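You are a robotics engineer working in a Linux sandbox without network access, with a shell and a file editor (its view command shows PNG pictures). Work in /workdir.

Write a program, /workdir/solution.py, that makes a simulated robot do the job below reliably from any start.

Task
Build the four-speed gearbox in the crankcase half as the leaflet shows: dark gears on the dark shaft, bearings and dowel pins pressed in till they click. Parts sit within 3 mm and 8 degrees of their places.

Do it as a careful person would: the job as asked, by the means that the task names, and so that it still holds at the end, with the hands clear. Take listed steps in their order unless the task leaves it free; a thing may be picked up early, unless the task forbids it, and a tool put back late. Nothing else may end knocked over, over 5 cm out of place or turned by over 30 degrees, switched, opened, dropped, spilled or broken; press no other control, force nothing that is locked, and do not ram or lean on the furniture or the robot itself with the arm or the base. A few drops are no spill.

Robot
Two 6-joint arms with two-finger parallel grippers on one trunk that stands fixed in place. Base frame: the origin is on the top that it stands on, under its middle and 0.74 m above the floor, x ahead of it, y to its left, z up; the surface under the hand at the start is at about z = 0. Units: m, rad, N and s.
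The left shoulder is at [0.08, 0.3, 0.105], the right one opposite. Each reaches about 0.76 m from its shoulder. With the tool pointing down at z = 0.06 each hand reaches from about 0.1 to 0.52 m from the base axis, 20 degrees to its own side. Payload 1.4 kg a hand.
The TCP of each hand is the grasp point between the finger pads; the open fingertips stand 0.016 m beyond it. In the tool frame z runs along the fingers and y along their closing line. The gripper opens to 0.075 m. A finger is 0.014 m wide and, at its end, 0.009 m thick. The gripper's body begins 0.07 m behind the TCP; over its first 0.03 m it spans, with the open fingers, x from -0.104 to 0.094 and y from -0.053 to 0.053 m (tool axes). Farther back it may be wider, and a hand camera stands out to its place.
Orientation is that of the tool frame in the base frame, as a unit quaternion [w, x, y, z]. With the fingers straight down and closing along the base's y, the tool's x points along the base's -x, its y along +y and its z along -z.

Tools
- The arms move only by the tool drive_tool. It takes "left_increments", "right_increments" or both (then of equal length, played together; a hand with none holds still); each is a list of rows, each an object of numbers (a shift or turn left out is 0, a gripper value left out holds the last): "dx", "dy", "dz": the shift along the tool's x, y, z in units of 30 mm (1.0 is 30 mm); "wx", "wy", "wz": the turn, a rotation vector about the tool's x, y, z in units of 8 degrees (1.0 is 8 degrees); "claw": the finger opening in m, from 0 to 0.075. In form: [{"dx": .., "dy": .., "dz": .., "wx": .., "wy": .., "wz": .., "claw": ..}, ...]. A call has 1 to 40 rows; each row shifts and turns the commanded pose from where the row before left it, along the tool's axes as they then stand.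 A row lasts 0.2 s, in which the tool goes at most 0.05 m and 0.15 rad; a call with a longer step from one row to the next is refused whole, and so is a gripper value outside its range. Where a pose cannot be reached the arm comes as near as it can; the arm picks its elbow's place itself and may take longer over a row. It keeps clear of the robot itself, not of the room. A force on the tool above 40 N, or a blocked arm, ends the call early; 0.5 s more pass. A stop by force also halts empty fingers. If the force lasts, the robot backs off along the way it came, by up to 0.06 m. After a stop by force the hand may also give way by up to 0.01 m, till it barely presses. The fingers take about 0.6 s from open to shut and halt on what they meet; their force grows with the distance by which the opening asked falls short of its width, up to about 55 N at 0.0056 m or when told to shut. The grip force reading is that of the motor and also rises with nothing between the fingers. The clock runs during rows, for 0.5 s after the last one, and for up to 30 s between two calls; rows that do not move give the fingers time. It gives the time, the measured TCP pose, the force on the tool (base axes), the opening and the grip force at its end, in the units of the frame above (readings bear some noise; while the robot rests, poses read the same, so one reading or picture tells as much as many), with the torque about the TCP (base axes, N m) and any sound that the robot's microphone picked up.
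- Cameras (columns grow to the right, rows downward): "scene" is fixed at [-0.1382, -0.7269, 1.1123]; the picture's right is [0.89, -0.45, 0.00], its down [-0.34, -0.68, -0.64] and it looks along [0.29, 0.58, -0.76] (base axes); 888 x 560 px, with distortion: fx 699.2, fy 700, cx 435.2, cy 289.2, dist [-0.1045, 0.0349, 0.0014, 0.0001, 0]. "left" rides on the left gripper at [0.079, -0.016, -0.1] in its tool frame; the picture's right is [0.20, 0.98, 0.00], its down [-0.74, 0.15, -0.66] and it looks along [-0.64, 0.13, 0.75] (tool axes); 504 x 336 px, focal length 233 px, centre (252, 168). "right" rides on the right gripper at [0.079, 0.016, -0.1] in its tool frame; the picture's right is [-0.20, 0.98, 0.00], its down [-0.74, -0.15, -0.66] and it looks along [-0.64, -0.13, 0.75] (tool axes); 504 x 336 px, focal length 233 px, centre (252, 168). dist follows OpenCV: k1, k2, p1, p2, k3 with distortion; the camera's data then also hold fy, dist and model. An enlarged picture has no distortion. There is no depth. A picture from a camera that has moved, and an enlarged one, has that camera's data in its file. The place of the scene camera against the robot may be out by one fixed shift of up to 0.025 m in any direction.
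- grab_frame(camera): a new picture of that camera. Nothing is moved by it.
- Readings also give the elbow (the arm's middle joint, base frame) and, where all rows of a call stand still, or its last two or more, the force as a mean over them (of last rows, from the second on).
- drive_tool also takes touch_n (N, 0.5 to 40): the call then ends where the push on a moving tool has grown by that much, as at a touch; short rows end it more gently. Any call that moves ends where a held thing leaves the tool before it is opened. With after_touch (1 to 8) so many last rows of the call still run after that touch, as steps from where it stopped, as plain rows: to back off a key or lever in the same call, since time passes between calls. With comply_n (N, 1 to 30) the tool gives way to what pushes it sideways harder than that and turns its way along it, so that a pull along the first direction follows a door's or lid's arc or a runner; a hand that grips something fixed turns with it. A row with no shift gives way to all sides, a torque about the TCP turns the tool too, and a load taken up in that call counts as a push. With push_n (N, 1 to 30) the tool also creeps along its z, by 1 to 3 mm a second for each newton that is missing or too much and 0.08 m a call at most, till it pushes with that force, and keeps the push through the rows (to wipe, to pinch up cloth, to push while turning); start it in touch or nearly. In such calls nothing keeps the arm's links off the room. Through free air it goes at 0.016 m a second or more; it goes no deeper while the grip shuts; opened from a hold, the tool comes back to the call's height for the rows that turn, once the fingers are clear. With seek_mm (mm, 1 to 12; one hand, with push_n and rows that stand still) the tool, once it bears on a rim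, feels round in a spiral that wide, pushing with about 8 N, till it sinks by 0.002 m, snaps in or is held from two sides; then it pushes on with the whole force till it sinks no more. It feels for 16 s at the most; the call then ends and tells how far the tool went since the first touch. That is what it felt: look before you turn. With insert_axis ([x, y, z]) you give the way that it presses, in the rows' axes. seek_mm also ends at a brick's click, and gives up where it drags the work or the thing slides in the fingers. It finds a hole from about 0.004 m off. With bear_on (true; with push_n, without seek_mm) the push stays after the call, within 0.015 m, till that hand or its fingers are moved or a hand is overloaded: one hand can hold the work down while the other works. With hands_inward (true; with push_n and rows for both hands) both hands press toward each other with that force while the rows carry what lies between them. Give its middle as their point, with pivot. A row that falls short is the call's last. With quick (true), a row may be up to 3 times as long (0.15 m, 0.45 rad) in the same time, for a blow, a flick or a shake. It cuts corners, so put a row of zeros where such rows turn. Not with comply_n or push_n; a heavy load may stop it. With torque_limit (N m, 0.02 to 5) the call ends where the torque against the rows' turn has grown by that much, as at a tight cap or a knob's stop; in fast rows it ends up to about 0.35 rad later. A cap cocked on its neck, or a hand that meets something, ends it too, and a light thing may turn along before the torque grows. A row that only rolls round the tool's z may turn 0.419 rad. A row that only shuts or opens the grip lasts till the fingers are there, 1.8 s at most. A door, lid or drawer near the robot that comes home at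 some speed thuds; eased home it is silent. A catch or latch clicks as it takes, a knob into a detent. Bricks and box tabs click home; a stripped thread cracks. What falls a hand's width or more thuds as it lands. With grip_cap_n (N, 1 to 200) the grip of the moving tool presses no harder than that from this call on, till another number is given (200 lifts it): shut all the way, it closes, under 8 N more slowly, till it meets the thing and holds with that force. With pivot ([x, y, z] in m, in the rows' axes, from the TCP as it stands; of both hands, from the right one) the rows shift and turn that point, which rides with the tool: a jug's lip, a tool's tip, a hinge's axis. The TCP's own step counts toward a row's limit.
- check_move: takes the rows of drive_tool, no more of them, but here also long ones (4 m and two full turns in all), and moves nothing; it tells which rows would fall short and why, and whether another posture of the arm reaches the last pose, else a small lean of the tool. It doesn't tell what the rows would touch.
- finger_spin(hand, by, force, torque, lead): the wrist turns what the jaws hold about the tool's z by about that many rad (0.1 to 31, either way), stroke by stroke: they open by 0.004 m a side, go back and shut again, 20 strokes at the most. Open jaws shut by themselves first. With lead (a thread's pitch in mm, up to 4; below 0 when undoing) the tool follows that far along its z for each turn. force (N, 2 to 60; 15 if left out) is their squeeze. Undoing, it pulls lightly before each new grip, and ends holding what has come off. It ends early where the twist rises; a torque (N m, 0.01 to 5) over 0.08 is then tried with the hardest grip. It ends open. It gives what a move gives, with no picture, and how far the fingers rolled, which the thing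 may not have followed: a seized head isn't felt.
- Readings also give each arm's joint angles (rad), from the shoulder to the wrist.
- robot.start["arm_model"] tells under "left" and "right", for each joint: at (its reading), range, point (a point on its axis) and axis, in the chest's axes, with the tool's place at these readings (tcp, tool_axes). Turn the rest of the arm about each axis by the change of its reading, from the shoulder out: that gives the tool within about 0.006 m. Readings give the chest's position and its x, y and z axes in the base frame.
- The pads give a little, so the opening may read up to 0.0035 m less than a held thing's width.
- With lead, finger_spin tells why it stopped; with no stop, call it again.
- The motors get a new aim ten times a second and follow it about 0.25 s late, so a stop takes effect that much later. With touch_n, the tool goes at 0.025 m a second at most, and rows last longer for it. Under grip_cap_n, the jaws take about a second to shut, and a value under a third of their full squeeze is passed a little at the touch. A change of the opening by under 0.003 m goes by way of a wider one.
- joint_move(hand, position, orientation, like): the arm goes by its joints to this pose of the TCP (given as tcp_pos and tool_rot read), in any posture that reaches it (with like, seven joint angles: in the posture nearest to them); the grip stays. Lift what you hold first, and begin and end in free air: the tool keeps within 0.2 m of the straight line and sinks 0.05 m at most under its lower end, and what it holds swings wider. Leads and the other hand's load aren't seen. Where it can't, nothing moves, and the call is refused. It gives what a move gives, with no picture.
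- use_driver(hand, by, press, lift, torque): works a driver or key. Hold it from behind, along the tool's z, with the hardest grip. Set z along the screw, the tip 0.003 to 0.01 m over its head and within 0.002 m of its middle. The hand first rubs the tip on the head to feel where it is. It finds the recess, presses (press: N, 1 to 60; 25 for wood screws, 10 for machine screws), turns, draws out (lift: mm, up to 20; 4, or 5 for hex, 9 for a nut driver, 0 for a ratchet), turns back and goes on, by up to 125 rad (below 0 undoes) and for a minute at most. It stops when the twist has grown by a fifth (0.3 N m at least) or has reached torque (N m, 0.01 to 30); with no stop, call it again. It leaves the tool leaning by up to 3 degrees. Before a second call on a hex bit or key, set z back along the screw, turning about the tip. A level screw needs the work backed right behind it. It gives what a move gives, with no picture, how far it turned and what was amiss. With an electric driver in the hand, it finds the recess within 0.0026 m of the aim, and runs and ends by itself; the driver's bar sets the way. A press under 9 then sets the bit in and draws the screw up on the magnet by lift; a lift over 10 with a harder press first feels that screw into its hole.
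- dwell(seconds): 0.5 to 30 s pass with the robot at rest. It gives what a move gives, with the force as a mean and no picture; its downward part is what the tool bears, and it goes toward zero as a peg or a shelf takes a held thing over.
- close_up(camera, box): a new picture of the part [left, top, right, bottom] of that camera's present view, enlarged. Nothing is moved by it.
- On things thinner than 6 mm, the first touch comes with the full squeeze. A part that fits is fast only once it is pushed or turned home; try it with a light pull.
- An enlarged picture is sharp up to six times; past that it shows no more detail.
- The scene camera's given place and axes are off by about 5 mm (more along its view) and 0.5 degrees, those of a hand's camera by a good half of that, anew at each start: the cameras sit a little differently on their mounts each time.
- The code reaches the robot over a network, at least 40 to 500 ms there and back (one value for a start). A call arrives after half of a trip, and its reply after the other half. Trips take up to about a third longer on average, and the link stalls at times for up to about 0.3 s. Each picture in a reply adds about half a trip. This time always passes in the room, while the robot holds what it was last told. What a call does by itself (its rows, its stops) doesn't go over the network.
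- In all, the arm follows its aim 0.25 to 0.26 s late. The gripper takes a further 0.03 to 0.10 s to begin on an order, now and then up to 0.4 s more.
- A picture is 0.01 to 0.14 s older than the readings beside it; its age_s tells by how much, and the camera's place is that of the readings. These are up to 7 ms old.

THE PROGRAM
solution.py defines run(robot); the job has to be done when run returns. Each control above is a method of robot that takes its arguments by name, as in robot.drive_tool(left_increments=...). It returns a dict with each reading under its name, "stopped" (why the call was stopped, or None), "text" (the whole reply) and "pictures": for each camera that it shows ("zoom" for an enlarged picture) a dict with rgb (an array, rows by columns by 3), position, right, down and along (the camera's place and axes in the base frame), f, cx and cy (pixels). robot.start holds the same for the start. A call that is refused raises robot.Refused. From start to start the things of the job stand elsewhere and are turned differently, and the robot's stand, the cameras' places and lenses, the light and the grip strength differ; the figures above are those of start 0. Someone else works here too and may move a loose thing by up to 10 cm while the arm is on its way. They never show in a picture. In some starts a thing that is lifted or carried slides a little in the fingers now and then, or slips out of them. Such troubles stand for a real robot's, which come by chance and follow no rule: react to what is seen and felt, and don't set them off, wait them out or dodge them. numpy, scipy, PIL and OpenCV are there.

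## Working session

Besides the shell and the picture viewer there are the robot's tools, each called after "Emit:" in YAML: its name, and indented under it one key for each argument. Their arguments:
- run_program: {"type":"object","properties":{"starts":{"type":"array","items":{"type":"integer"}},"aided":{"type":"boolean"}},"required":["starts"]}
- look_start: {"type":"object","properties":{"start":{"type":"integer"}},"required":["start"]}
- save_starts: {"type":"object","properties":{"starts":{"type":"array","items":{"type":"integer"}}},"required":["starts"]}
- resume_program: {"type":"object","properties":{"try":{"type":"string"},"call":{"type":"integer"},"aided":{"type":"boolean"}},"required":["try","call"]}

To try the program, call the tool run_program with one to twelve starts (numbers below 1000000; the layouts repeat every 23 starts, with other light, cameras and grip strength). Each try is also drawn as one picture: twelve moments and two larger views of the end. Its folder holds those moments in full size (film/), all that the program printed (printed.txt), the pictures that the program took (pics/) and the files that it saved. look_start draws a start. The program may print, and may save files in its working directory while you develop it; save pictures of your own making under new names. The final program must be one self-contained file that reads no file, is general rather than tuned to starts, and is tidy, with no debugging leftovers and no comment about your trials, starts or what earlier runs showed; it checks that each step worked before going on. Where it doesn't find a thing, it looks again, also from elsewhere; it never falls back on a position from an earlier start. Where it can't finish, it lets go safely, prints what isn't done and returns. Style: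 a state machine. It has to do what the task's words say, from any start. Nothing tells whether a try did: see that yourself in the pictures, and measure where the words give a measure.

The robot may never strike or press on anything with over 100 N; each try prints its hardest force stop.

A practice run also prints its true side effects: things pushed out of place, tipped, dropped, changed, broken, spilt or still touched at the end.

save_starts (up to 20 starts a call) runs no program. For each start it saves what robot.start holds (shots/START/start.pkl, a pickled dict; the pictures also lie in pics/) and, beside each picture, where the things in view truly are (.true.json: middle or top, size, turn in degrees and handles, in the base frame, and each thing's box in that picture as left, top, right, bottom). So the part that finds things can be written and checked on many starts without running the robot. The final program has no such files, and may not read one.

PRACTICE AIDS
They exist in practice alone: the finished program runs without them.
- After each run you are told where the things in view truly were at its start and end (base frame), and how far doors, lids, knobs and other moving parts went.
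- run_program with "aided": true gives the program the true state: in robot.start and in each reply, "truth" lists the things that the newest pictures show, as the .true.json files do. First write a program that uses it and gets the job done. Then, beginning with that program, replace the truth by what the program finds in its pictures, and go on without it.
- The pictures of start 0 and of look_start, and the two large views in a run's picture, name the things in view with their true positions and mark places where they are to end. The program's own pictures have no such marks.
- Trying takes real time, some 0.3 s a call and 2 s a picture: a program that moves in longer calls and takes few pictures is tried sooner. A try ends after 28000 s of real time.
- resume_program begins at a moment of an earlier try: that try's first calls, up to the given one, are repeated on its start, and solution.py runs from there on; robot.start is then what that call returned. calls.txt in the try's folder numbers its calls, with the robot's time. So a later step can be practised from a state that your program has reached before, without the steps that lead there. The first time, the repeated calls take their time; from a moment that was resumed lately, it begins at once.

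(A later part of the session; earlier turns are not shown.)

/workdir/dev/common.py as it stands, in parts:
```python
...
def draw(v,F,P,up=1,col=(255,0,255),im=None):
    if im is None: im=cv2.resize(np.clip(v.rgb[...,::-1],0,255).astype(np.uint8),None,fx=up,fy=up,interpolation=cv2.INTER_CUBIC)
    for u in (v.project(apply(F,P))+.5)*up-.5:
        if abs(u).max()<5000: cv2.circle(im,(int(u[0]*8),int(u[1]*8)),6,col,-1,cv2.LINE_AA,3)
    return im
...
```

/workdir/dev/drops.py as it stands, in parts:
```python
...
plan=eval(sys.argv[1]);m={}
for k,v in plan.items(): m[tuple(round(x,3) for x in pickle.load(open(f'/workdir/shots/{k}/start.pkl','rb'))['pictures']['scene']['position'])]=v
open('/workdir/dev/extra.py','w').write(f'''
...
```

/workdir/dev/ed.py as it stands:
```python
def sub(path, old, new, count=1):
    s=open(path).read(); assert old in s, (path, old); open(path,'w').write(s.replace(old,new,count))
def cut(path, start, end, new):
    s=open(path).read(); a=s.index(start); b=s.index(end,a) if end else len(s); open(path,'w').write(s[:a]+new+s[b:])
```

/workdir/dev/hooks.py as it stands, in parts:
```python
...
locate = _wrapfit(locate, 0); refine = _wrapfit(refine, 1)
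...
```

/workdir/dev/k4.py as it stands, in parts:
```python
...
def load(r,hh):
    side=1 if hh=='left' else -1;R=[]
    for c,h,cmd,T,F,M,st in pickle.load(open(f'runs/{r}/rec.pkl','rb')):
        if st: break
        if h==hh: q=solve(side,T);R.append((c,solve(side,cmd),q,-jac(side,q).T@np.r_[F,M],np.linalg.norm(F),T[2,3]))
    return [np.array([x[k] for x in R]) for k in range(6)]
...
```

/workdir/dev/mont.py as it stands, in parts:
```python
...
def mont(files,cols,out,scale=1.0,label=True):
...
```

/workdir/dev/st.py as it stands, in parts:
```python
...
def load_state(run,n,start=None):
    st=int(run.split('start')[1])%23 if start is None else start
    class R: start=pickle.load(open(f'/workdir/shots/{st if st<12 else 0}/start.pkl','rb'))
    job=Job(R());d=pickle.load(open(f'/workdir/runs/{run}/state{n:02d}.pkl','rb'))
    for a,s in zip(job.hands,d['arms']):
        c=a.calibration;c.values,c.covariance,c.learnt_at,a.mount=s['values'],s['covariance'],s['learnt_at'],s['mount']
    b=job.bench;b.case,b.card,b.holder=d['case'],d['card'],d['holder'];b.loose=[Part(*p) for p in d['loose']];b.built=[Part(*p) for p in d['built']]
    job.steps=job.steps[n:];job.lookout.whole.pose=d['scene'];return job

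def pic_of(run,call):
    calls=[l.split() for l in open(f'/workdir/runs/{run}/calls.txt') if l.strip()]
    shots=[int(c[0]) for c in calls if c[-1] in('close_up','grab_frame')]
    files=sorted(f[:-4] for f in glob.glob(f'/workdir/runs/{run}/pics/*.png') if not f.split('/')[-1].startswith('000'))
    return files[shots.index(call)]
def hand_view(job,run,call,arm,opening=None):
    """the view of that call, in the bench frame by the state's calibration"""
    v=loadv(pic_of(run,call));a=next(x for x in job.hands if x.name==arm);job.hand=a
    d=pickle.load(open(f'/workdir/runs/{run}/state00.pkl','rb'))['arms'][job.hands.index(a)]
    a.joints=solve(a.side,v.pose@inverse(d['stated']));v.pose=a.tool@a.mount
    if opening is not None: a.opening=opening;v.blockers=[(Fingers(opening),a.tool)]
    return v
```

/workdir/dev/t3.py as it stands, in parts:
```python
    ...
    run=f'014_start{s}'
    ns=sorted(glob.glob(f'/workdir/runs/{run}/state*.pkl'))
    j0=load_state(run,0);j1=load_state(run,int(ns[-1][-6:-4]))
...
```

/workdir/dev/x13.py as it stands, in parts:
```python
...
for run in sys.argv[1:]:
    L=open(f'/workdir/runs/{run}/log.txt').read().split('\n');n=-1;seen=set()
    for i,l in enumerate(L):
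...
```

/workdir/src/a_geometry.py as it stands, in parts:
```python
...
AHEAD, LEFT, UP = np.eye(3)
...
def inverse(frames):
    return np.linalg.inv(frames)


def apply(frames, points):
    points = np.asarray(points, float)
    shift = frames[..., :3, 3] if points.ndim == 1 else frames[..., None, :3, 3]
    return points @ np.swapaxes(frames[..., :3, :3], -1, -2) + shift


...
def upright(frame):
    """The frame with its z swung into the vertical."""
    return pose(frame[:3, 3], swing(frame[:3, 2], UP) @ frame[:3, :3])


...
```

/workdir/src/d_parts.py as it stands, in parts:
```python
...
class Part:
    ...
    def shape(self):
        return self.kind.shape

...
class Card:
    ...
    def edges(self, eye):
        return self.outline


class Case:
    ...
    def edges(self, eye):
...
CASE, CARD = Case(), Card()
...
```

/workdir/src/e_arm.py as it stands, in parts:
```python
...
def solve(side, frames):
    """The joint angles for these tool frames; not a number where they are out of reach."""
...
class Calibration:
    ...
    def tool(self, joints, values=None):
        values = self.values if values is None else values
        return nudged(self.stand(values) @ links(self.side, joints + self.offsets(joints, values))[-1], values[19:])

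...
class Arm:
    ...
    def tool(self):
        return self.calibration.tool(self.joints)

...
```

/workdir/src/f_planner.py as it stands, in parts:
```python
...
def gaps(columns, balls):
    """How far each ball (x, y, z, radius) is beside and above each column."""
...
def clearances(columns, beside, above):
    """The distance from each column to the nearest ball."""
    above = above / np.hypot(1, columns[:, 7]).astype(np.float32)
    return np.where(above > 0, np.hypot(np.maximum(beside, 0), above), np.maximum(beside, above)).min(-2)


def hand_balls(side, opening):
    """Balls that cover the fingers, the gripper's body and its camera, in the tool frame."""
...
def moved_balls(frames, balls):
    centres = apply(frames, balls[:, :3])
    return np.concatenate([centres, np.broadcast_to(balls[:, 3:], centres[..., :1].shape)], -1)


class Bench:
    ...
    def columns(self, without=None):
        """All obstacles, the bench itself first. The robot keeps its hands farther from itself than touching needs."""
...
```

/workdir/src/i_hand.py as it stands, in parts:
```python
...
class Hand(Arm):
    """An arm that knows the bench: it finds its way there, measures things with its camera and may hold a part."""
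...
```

View /workdir/dev/a.png

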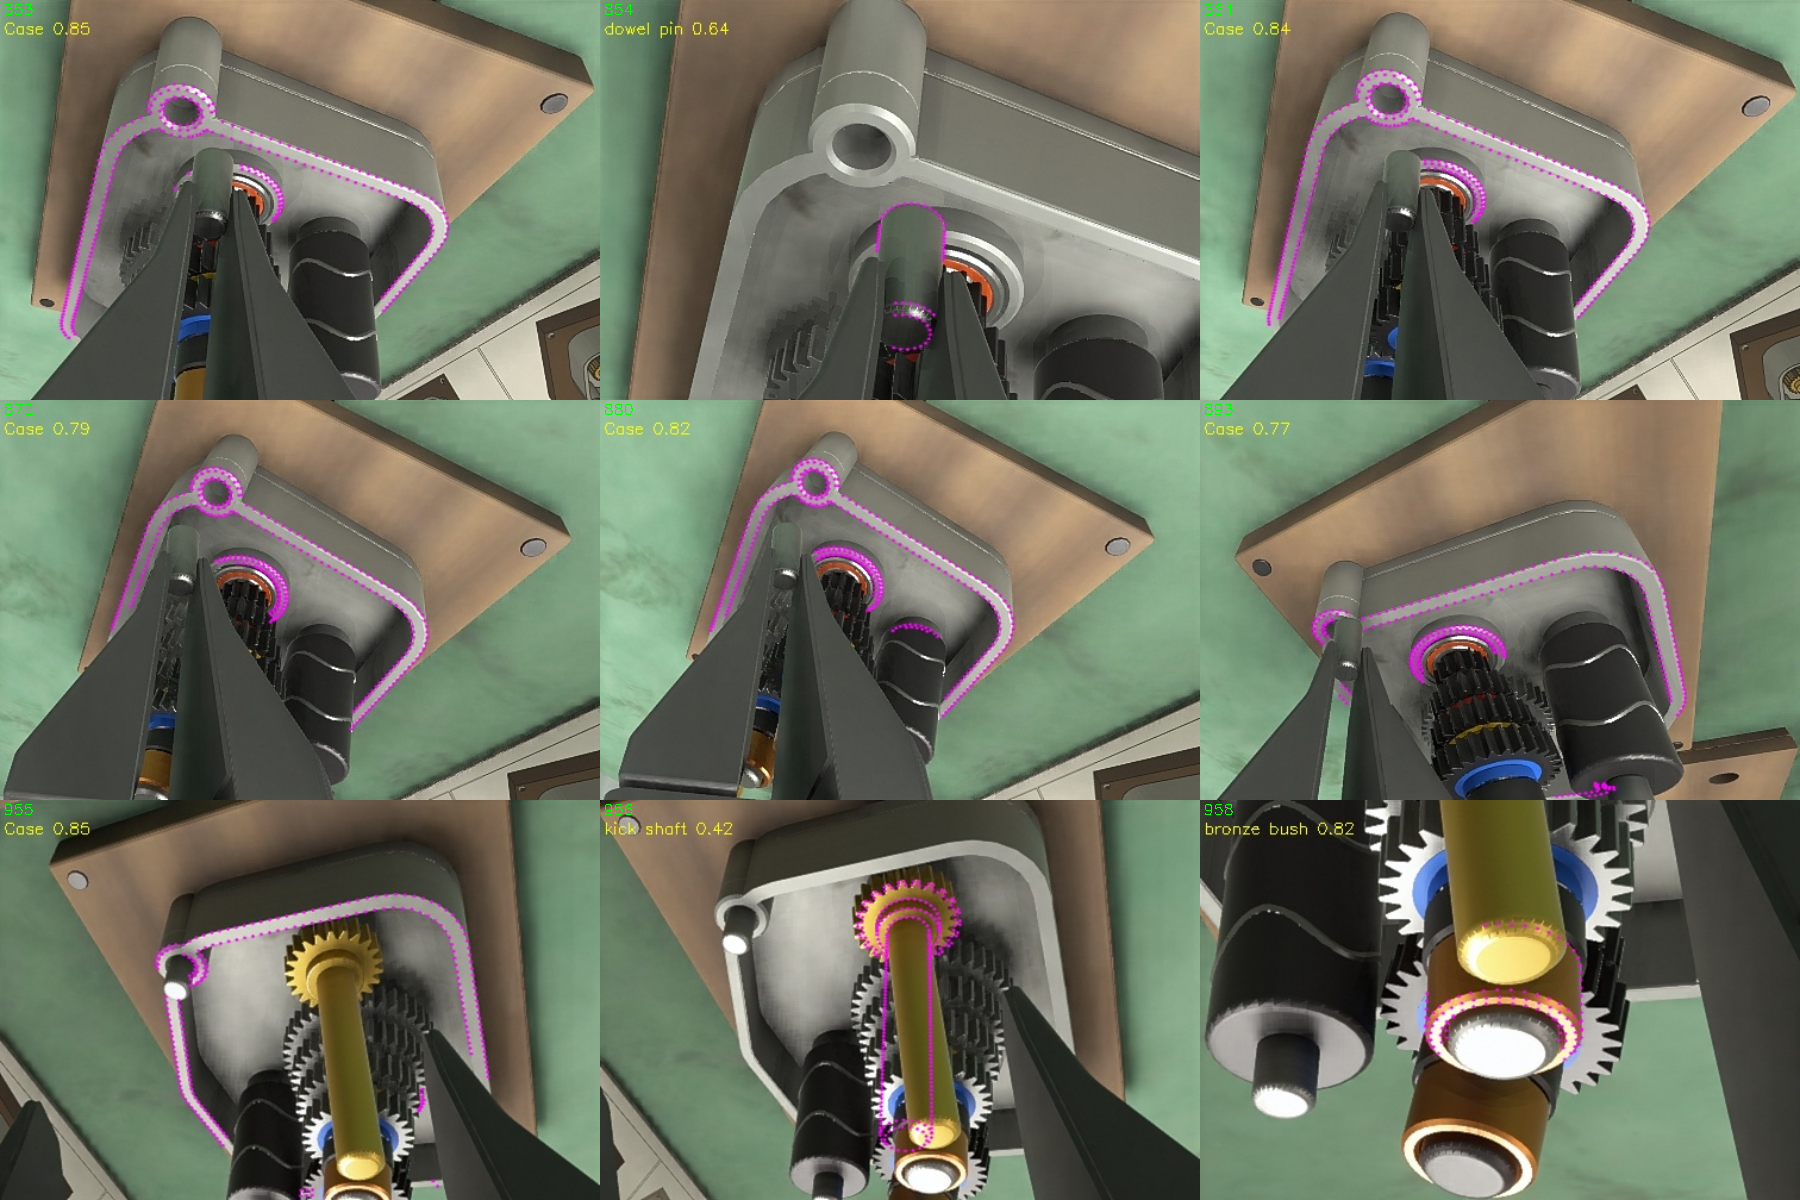

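```bash
cd /workdir/dev && cat > t4.py <<'EOF'
from st import *
run='014_start4';job=load_state(run,17);h=job.hands[0]
rec=pickle.load(open(f'/workdir/runs/{run}/rec.pkl','rb'))
b=job.bench;cols=b.columns()
for c,hn,cmd,P,F,T,st in rec:
    if 851<=c<=890:
        q=solve(h.side,P);tool=h.calibration.tool(q);qa=solve(h.side,cmd)
        B=moved_balls(tool,hand_balls(h.side,0.0085));cl=clearances(cols,*gaps(cols,B));i=cl.argmin()
        main=[p for p in b.built if p.name=='main shaft'][0]
        top=apply(inverse(tool),apply(main.frame,0.096*UP))
        print(c,(tool[:3,3]*1000).round(1),'F',F,'T',T,'lead',((qa-q)*1000).round(),'clear %.1f'%(cl[i]*1000),'main top in tool',(top*1000).round(1))
EOF
python3 t4.py
```

```text
852 [326.  194.8 103.5] F [0.0, 0.1, 0.2] T [0.06, 0.03, 0.03] lead [  6.  11.  13. -13.  -8.  -8.] clear 21.9 main top in tool [-67.6  17.8  -1. ]
855 [318.5 185.4  97.9] F [1.3, 0.3, 1.1] T [0.01, 0.01, -0.03] lead [  5. -17.   9.  -9.   7.  11.] clear 12.4 main top in tool [-60.1  27.1 -10.5]
856 [323.5 182.7  93.7] F [-0.3, 0.9, 8.0] T [-0.34, -0.22, -0.05] lead [  5.  26.  32. -13.   1.   9.] clear 7.1 main top in tool [-58.2  22.7 -14. ]
857 [324.2 182.2  94.5] F [-3.0, 0.9, 5.6] T [-0.3, -0.2, -0.03] lead [-0. 36. 15. 11.  0.  2.] clear 7.0 main top in tool [-57.5  21.8 -13.8]
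858 [324.3 182.   94.8] F [-2.6, 0.7, 8.1] T [-0.35, -0.21, 0.0] lead [ 0. 44. 10. 16.  1.  3.] clear 6.8 main top in tool [-57.2  21.6 -13.9]
859 [324.2 181.9  94.9] F [-2.4, 1.4, 8.6] T [-0.37, -0.27, 0.01] lead [-1. 48. 11. 18. -2.  1.] clear 6.5 main top in tool [-57.   21.4 -14.3]
860 [325.  181.8  95.2] F [-2.2, 2.4, 7.9] T [-0.38, -0.28, 0.04] lead [ 2. 45. 18. 14.  1.  2.] clear 6.2 main top in tool [-56.8  20.1 -14.5]
861 [325.6 181.8  95.8] F [-1.7, 1.9, 8.3] T [-0.43, -0.26, 0.02] lead [ 1. 49. 20. 12.  0.  4.] clear 6.1 main top in tool [-56.6  19.2 -14.7]
862 [326.6 181.   96.1] F [-1.5, 2.1, 10.0] T [-0.46, -0.32, 0.01] lead [-1. 55. 19. 15. -1.  2.] clear 5.3 main top in tool [-55.5  18.1 -15. ]
863 [327.  180.8  96.8] F [-2.2, 2.0, 10.8] T [-0.51, -0.34, 0.01] lead [ 1. 55. 25. 10.  1.  1.] clear 4.9 main top in tool [-55.2  17.1 -15.2]
865 [326.9 181.   97.4] F [-2.2, 1.7, 12.2] T [-0.58, -0.4, 0.05] lead [-2. 63. 28.  3.  1.  1.] clear 4.7 main top in tool [-55.1  16.5 -15.5]
866 [326.5 181.2  98.8] F [-3.2, 2.2, 12.1] T [-0.58, -0.43, -0.02] lead [  0.  62.  37. -15.  14.   1.] clear 4.8 main top in tool [-55.1  16.1 -15.5]
867 [326.  181.   99.9] F [-3.6, 2.1, 14.3] T [-0.69, -0.44, -0.02] lead [ -2.  67.  41. -27.  14.   2.] clear 4.2 main top in tool [-54.6  15.9 -16.1]
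868 [325.7 181.5 101.1] F [-1.8, 2.2, 15.5] T [-0.74, -0.57, -0.01] lead [  1.  76.  39. -34.  18.   3.] clear 4.1 main top in tool [-54.7  15.5 -16.3]
869 [325.5 181.5 102.5] F [-3.1, 1.6, 17.3] T [-0.79, -0.57, 0.0] lead [  1.  77.  46. -58.  20.   4.] clear 3.9 main top in tool [-54.4  14.9 -16.5]
870 [325.1 181.9 103.8] F [-2.5, 1.9, 18.3] T [-0.85, -0.62, -0.01] lead [  2.  92.  35. -59.  22.   2.] clear 4.1 main top in tool [-54.6  14.5 -16.5]
871 [324.6 182.1 105.8] F [-1.7, 1.9, 19.5] T [-0.9, -0.63, 0.02] lead [ -0.  92.  42. -74.  22.   2.] clear 4.5 main top in tool [-54.5  14.6 -16.2]
873 [324.1 182.1 107.5] F [-1.4, 2.2, 21.2] T [-0.9, -0.67, 0.01] lead [ -1.  91.  52. -98.  28.  -0.] clear 4.3 main top in tool [-54.3  14.  -16.3]
874 [326.6 181.1 104.7] F [-13.1, 7.0, 22.8] T [-1.49, -1.63, -0.35] lead [ -0. 111.  24. -64.  32.   4.] clear 2.3 main top in tool [-53.   10.5 -19.1]
875 [327.9 181.1 104. ] F [-21.4, 11.1, 23.5] T [-1.8, -2.14, -0.52] lead [  1. 126.   6. -45.  33.  -0.] clear 1.5 main top in tool [-52.8   8.9 -19.4]
876 [328.9 181.  103.9] F [-21.1, 10.3, 23.3] T [-1.75, -2.14, -0.5] lead [ -0. 128.   5. -42.  32.  -2.] clear 1.3 main top in tool [-52.5   7.8 -19.3]
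877 [329.4 180.7 103.8] F [-22.5, 9.2, 22.8] T [-1.74, -2.22, -0.66] lead [ -0. 129.   3. -41.  35.   2.] clear 1.2 main top in tool [-52.1   7.3 -19.2]
878 [329.7 180.5 103.6] F [-22.5, 9.1, 24.7] T [-1.72, -2.22, -0.7] lead [  1. 130.   2. -42.  39.   6.] clear 1.0 main top in tool [-51.9   7.1 -19.3]
879 [330.1 180.4 103.5] F [-21.1, 8.5, 23.8] T [-1.71, -2.2, -0.67] lead [  2. 131.   2. -39.  43.   1.] clear 1.0 main top in tool [-51.8   6.6 -19.1]
881 [330.8 180.1 103.6] F [-22.6, 10.1, 25.9] T [-1.83, -2.37, -0.69] lead [ -2. 146.   2. -28.  41.   0.] clear 1.2 main top in tool [-51.5   6.  -18.8]
882 [331.2 179.9 103.4] F [-26.0, 11.7, 26.5] T [-2.02, -2.65, -0.75] lead [ -0. 144.   4. -27.  43.   1.] clear 1.1 main top in tool [-51.2   5.5 -18.9]
883 [331.7 179.5 103.4] F [-23.5, 10.7, 25.8] T [-1.98, -2.44, -0.72] lead [ -1. 145.   4. -25.  44.   3.] clear 1.1 main top in tool [-50.7   5.1 -18.8]
884 [331.8 179.3 103.4] F [-24.0, 10.9, 26.3] T [-2.02, -2.5, -0.72] lead [ -0. 147.   2. -14.  45.   2.] clear 1.1 main top in tool [-50.5   5.1 -18.8]
885 [332.1 179.3 103.4] F [-22.0, 9.5, 26.6] T [-1.97, -2.41, -0.69] lead [  1. 147.   2. -13.  46.   3.] clear 1.3 main top in tool [-50.5   4.8 -18.7]
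886 [332.2 179.3 103.4] F [-21.9, 9.6, 25.9] T [-1.95, -2.28, -0.65] lead [  0. 148.   1. -10.  45.   3.] clear 1.4 main top in tool [-50.4   4.7 -18.7]
887 [332.4 179.2 103.2] F [-21.7, 10.3, 25.2] T [-1.91, -2.28, -0.61] lead [  0. 148.   1.  -7.  45.   2.] clear 1.3 main top in tool [-50.3   4.5 -18.8]
888 [332.2 178.2 108.8] F [-8.5, 3.5, 7.0] T [-0.71, -1.05, -0.43] lead [ -0. 211.   2. -20.  30.   2.] clear 4.3 main top in tool [-49.2   7.1 -13. ]
889 [332.2 178.2 109.1] F [-6.5, 3.5, 7.4] T [-0.66, -0.82, -0.3] lead [ -1. 212.   2. -20.  28.   2.] clear 4.3 main top in tool [-49.2   7.3 -12.8]
890 [338.1 179.1 122.2] F [-3.0, 0.1, -1.3] T [0.0, 0.01, 0.03] lead [ -2. 209. -13.  -6.  31.  -6.] clear 14.7 main top in tool [-47.7   7.1   5.3]
```

```bash
cd /workdir/dev && cat > t5.py <<'EOF'
from st import *
import re
run=sys.argv[1];name=sys.argv[2];first=int(sys.argv[3])
lines=open(f'/workdir/runs/{run}/log.txt').read().split('\n')
ims=[];n=-1;arm=None;state=None
for l in lines:
    w=l.split()
    if len(w)<3: continue
    if w[2].isupper() and w[2] not in('TEXT','EXC'): state=w[2]
    if w[2]=='plan': arm=w[3]
    if state in('CHECK','INSPECT') and w[2]=='fit' and w[3]=='Case':
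        c=int(w[0])
        ns=[int(f[-6:-4]) for f in sorted(glob.glob(f'/workdir/runs/{run}/state*.pkl')) if pickle.load(open(f,'rb'))['call']>=c]
        n=ns[0] if ns else 19
        if n<first: continue
        job=load_state(run,n);pic=pic_of(run,c);arm=job.hands[0].name if json.load(open(pic+'.json'))['position'][1]>9 else pickle.load(open(f'/workdir/runs/{run}/state{n:02d}.pkl','rb'))['arm']
        v=hand_view(job,run,c,arm);f=locate(v,CASE,job.bench.case,Hand.CASE_SPREAD,0.008)
        p=[p for p in job.bench.built if p.name==name][0];F=f.frame@inverse(job.bench.case)@upright(p.frame)
        im=draw(v,F,p.shape.edges(apply(inverse(F),v.eye))[0]);im=cv2.resize(im,(450,300));cv2.putText(im,f'{c} step{n-1} {arm}',(3,14),0,.5,(0,255,0),1);ims.append(im)
mont(ims[:16],4,'/workdir/dev/a.png')
EOF
python3 t5.py 014_start1 "kick shaft" 6; cp a.png b.png; python3 t5.py 014_start4 "kick shaft" 6
```

```text
Traceback (most recent call last):
  File "/workdir/dev/t5.py", line 17, in <module>
    v=hand_view(job,run,c,arm);f=locate(v,CASE,job.bench.case,Hand.CASE_SPREAD,0.008)
                                 ~~~~~~^^^^^^^^^^^^^^^^^^^^^^^^^^^^^^^^^^^^^^^^^^^^^^
  File "/workdir/src/c_vision.py", line 222, in locate
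    reach = 2.0 * np.clip(round(view.scale(apply(frame, shape.middle)) * shape.grain), 1, 4)
                          ~~~~~^^^^^^^^^^^^^^^^^^^^^^^^^^^^^^^^^^^^^^^^^^^^^^^^^^^^^^
ValueError: cannot convert float NaN to integer
Traceback (most recent call last):
  File "/workdir/dev/t5.py", line 17, in <module>
    v=hand_view(job,run,c,arm);f=locate(v,CASE,job.bench.case,Hand.CASE_SPREAD,0.008)
                                 ~~~~~~^^^^^^^^^^^^^^^^^^^^^^^^^^^^^^^^^^^^^^^^^^^^^^
  File "/workdir/src/c_vision.py", line 222, in locate
    reach = 2.0 * np.clip(round(view.scale(apply(frame, shape.middle)) * shape.grain), 1, 4)
                          ~~~~~^^^^^^^^^^^^^^^^^^^^^^^^^^^^^^^^^^^^^^^^^^^^^^^^^^^^^^
ValueError: cannot convert float NaN to integer
```

View /workdir/dev/b.png

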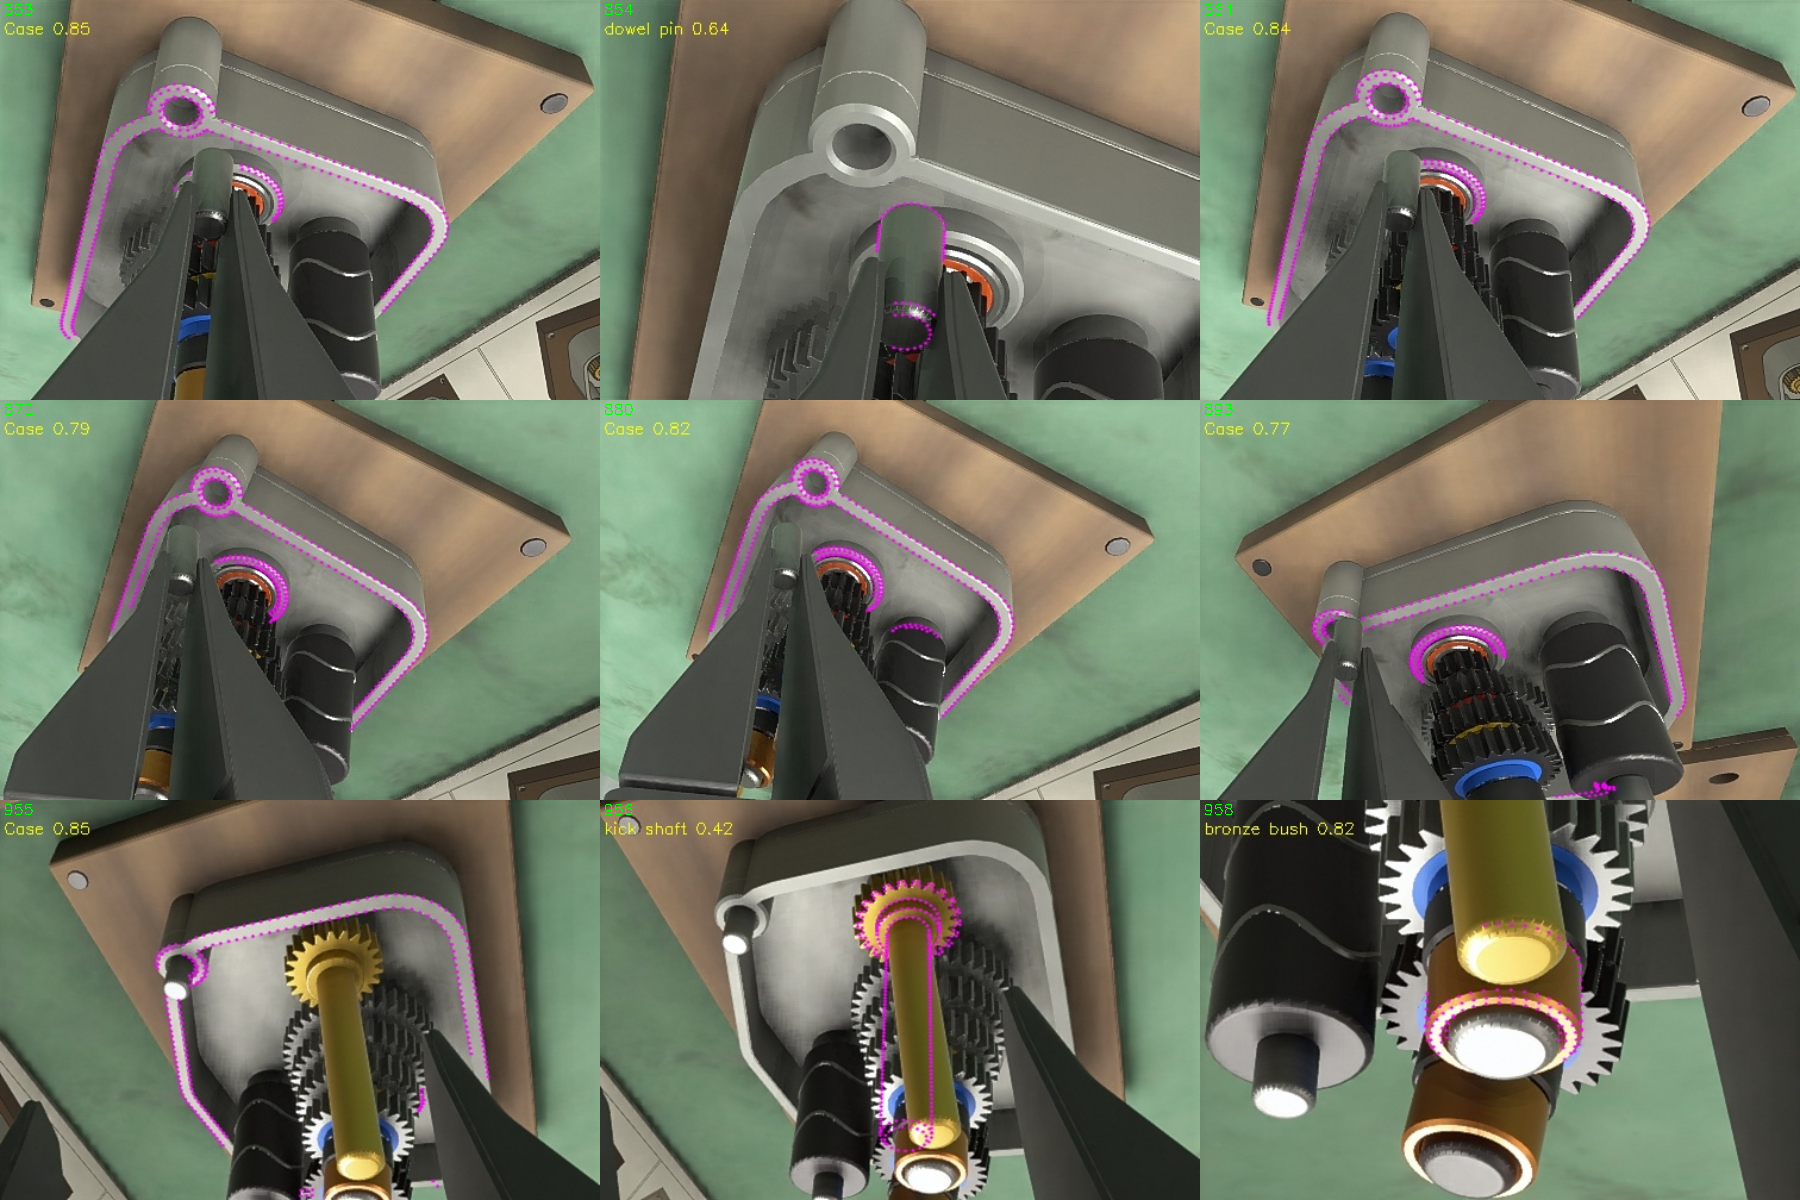

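View /workdir/dev/a.png

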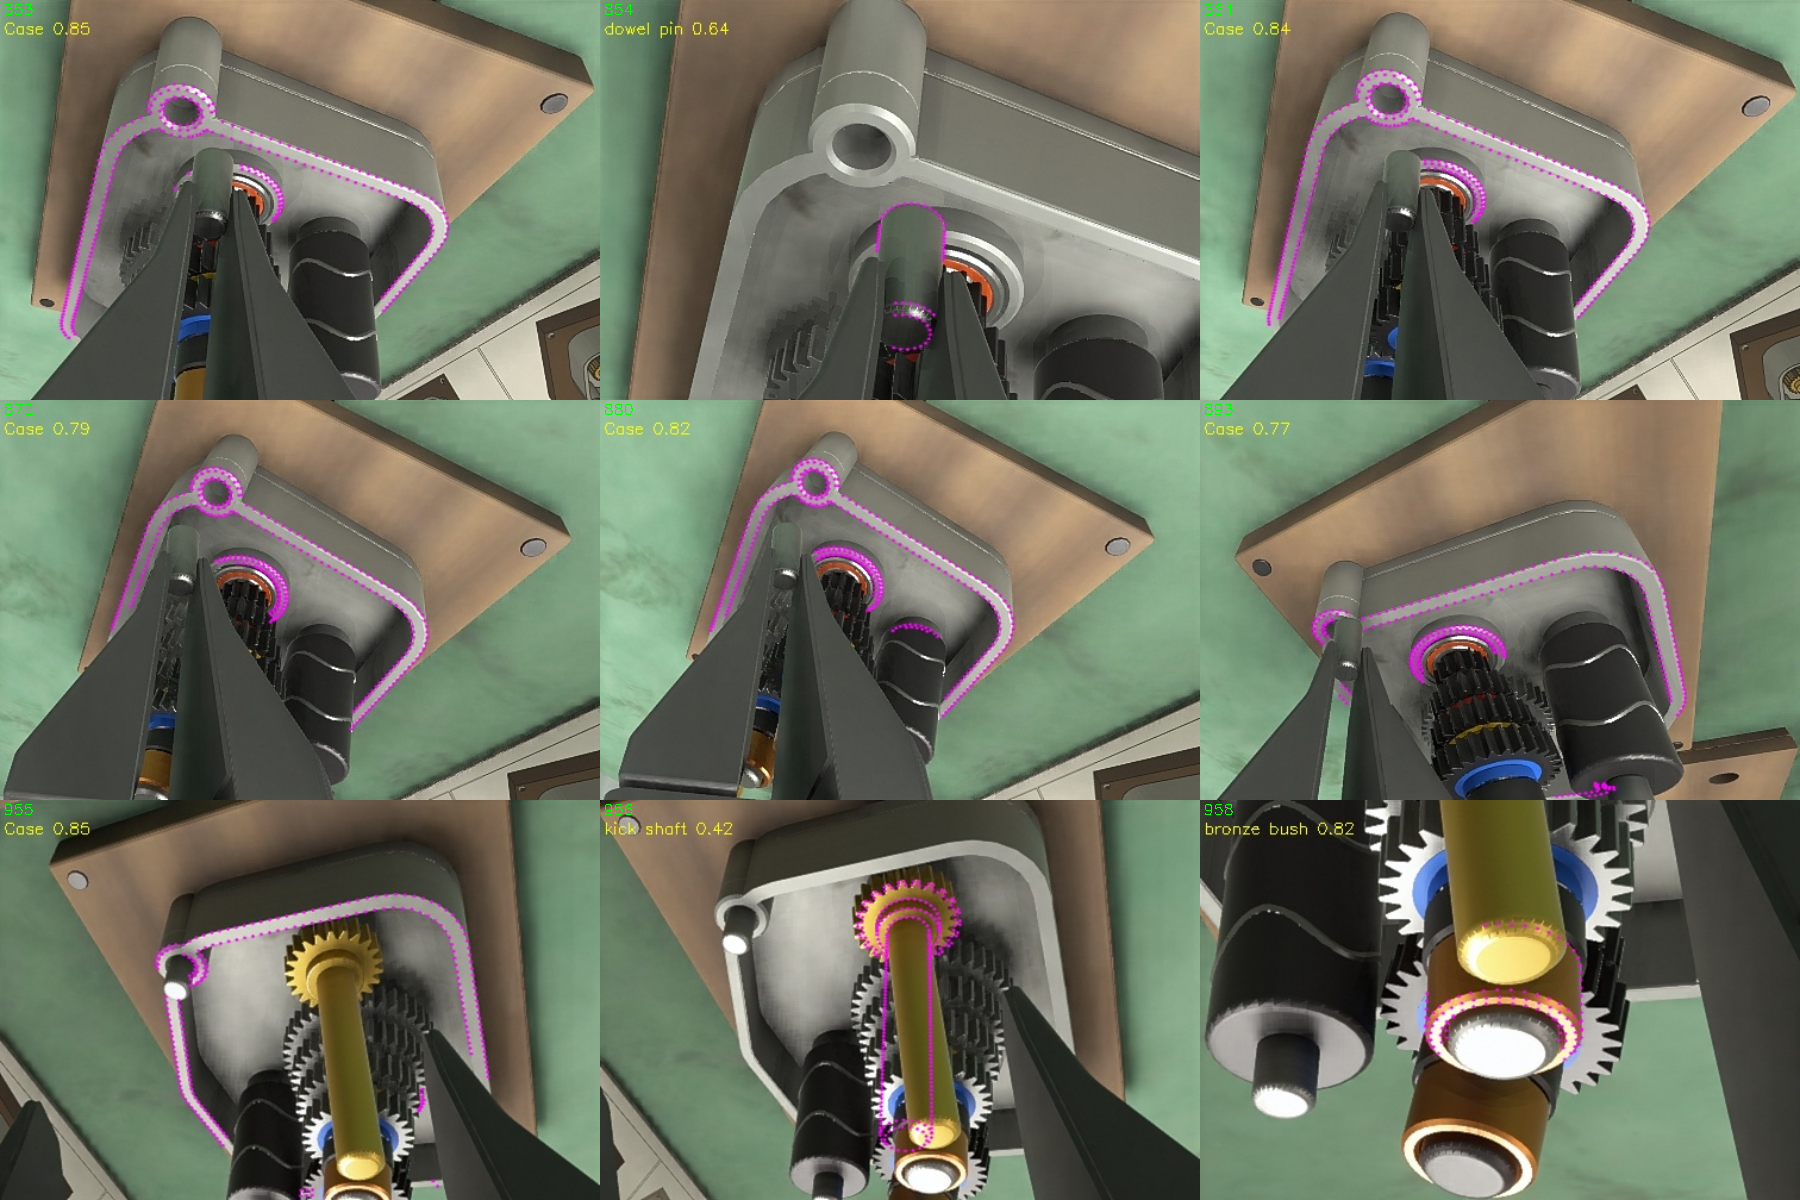

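```bash
cd /workdir/dev && cat >> st.py <<'EOF'
def arm_at(run,call):
    return [r[1] for r in pickle.load(open(f'/workdir/runs/{run}/rec.pkl','rb')) if r[0]<=call][-1]
def state_after(run,call):
    ns=[(int(f[-6:-4]),pickle.load(open(f,'rb'))['call']) for f in sorted(glob.glob(f'/workdir/runs/{run}/state*.pkl'))]
    return next((n for n,c in ns if c>=call),ns[-1][0])
EOF
cat > t5.py <<'EOF'
from st import *
run=sys.argv[1];name=sys.argv[2];first=int(sys.argv[3])
ims=[];state=None
for l in open(f'/workdir/runs/{run}/log.txt'):
    w=l.split()
    if len(w)<3: continue
    if w[2].isupper() and w[2] not in('TEXT','EXC'): state=w[2]
    if state in('CHECK','INSPECT') and w[2]=='fit' and w[3]=='Case':
        c=int(w[0]);n=state_after(run,c)
        if n<first: continue
        job=load_state(run,n);arm=arm_at(run,c)
        v=hand_view(job,run,c,arm)
        if np.isnan(v.pose).any(): print('nan',c,arm);continue
        f=locate(v,CASE,job.bench.case,Hand.CASE_SPREAD,0.008)
        p=[p for p in job.bench.built if p.name==name][0];F=f.frame@inverse(job.bench.case)@upright(p.frame)
        im=draw(v,F,p.shape.edges(apply(inverse(F),v.eye))[0]);im=cv2.resize(im,(400,267));cv2.putText(im,f'{c} step{n-1} {arm}',(3,14),0,.5,(0,255,0),1);ims.append(im)
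mont(ims[:16],4,sys.argv[4])
EOF
python3 t5.py 014_start1 "kick shaft" 6 b.png; python3 t5.py 014_start4 "kick shaft" 6 a.png
```

```text
nan 445 left
nan 487 left
nan 915 left
nan 1050 right
nan 410 left
nan 669 left
nan 834 left
nan 952 right
nan 955 right
nan 979 left
```

```bash
cd /workdir/dev && python3 - <<'EOF'
from ed import *
sub('/workdir/dev/st.py',"""files=sorted(f[:-4] for f in glob.glob(f'/workdir/runs/{run}/pics/*.png') if not f.split('/')[-1].startswith('000'))""","""files=sorted((f[:-4] for f in glob.glob(f'/workdir/runs/{run}/pics/*.png') if not f.split('/')[-1].startswith('000')),key=lambda f:int(f.split('/')[-1].split('_')[0]))""")
EOF
python3 t5.py 014_start1 "kick shaft" 6 b.png; python3 t5.py 014_start4 "kick shaft" 6 a.png
```

```text
(no output)
```

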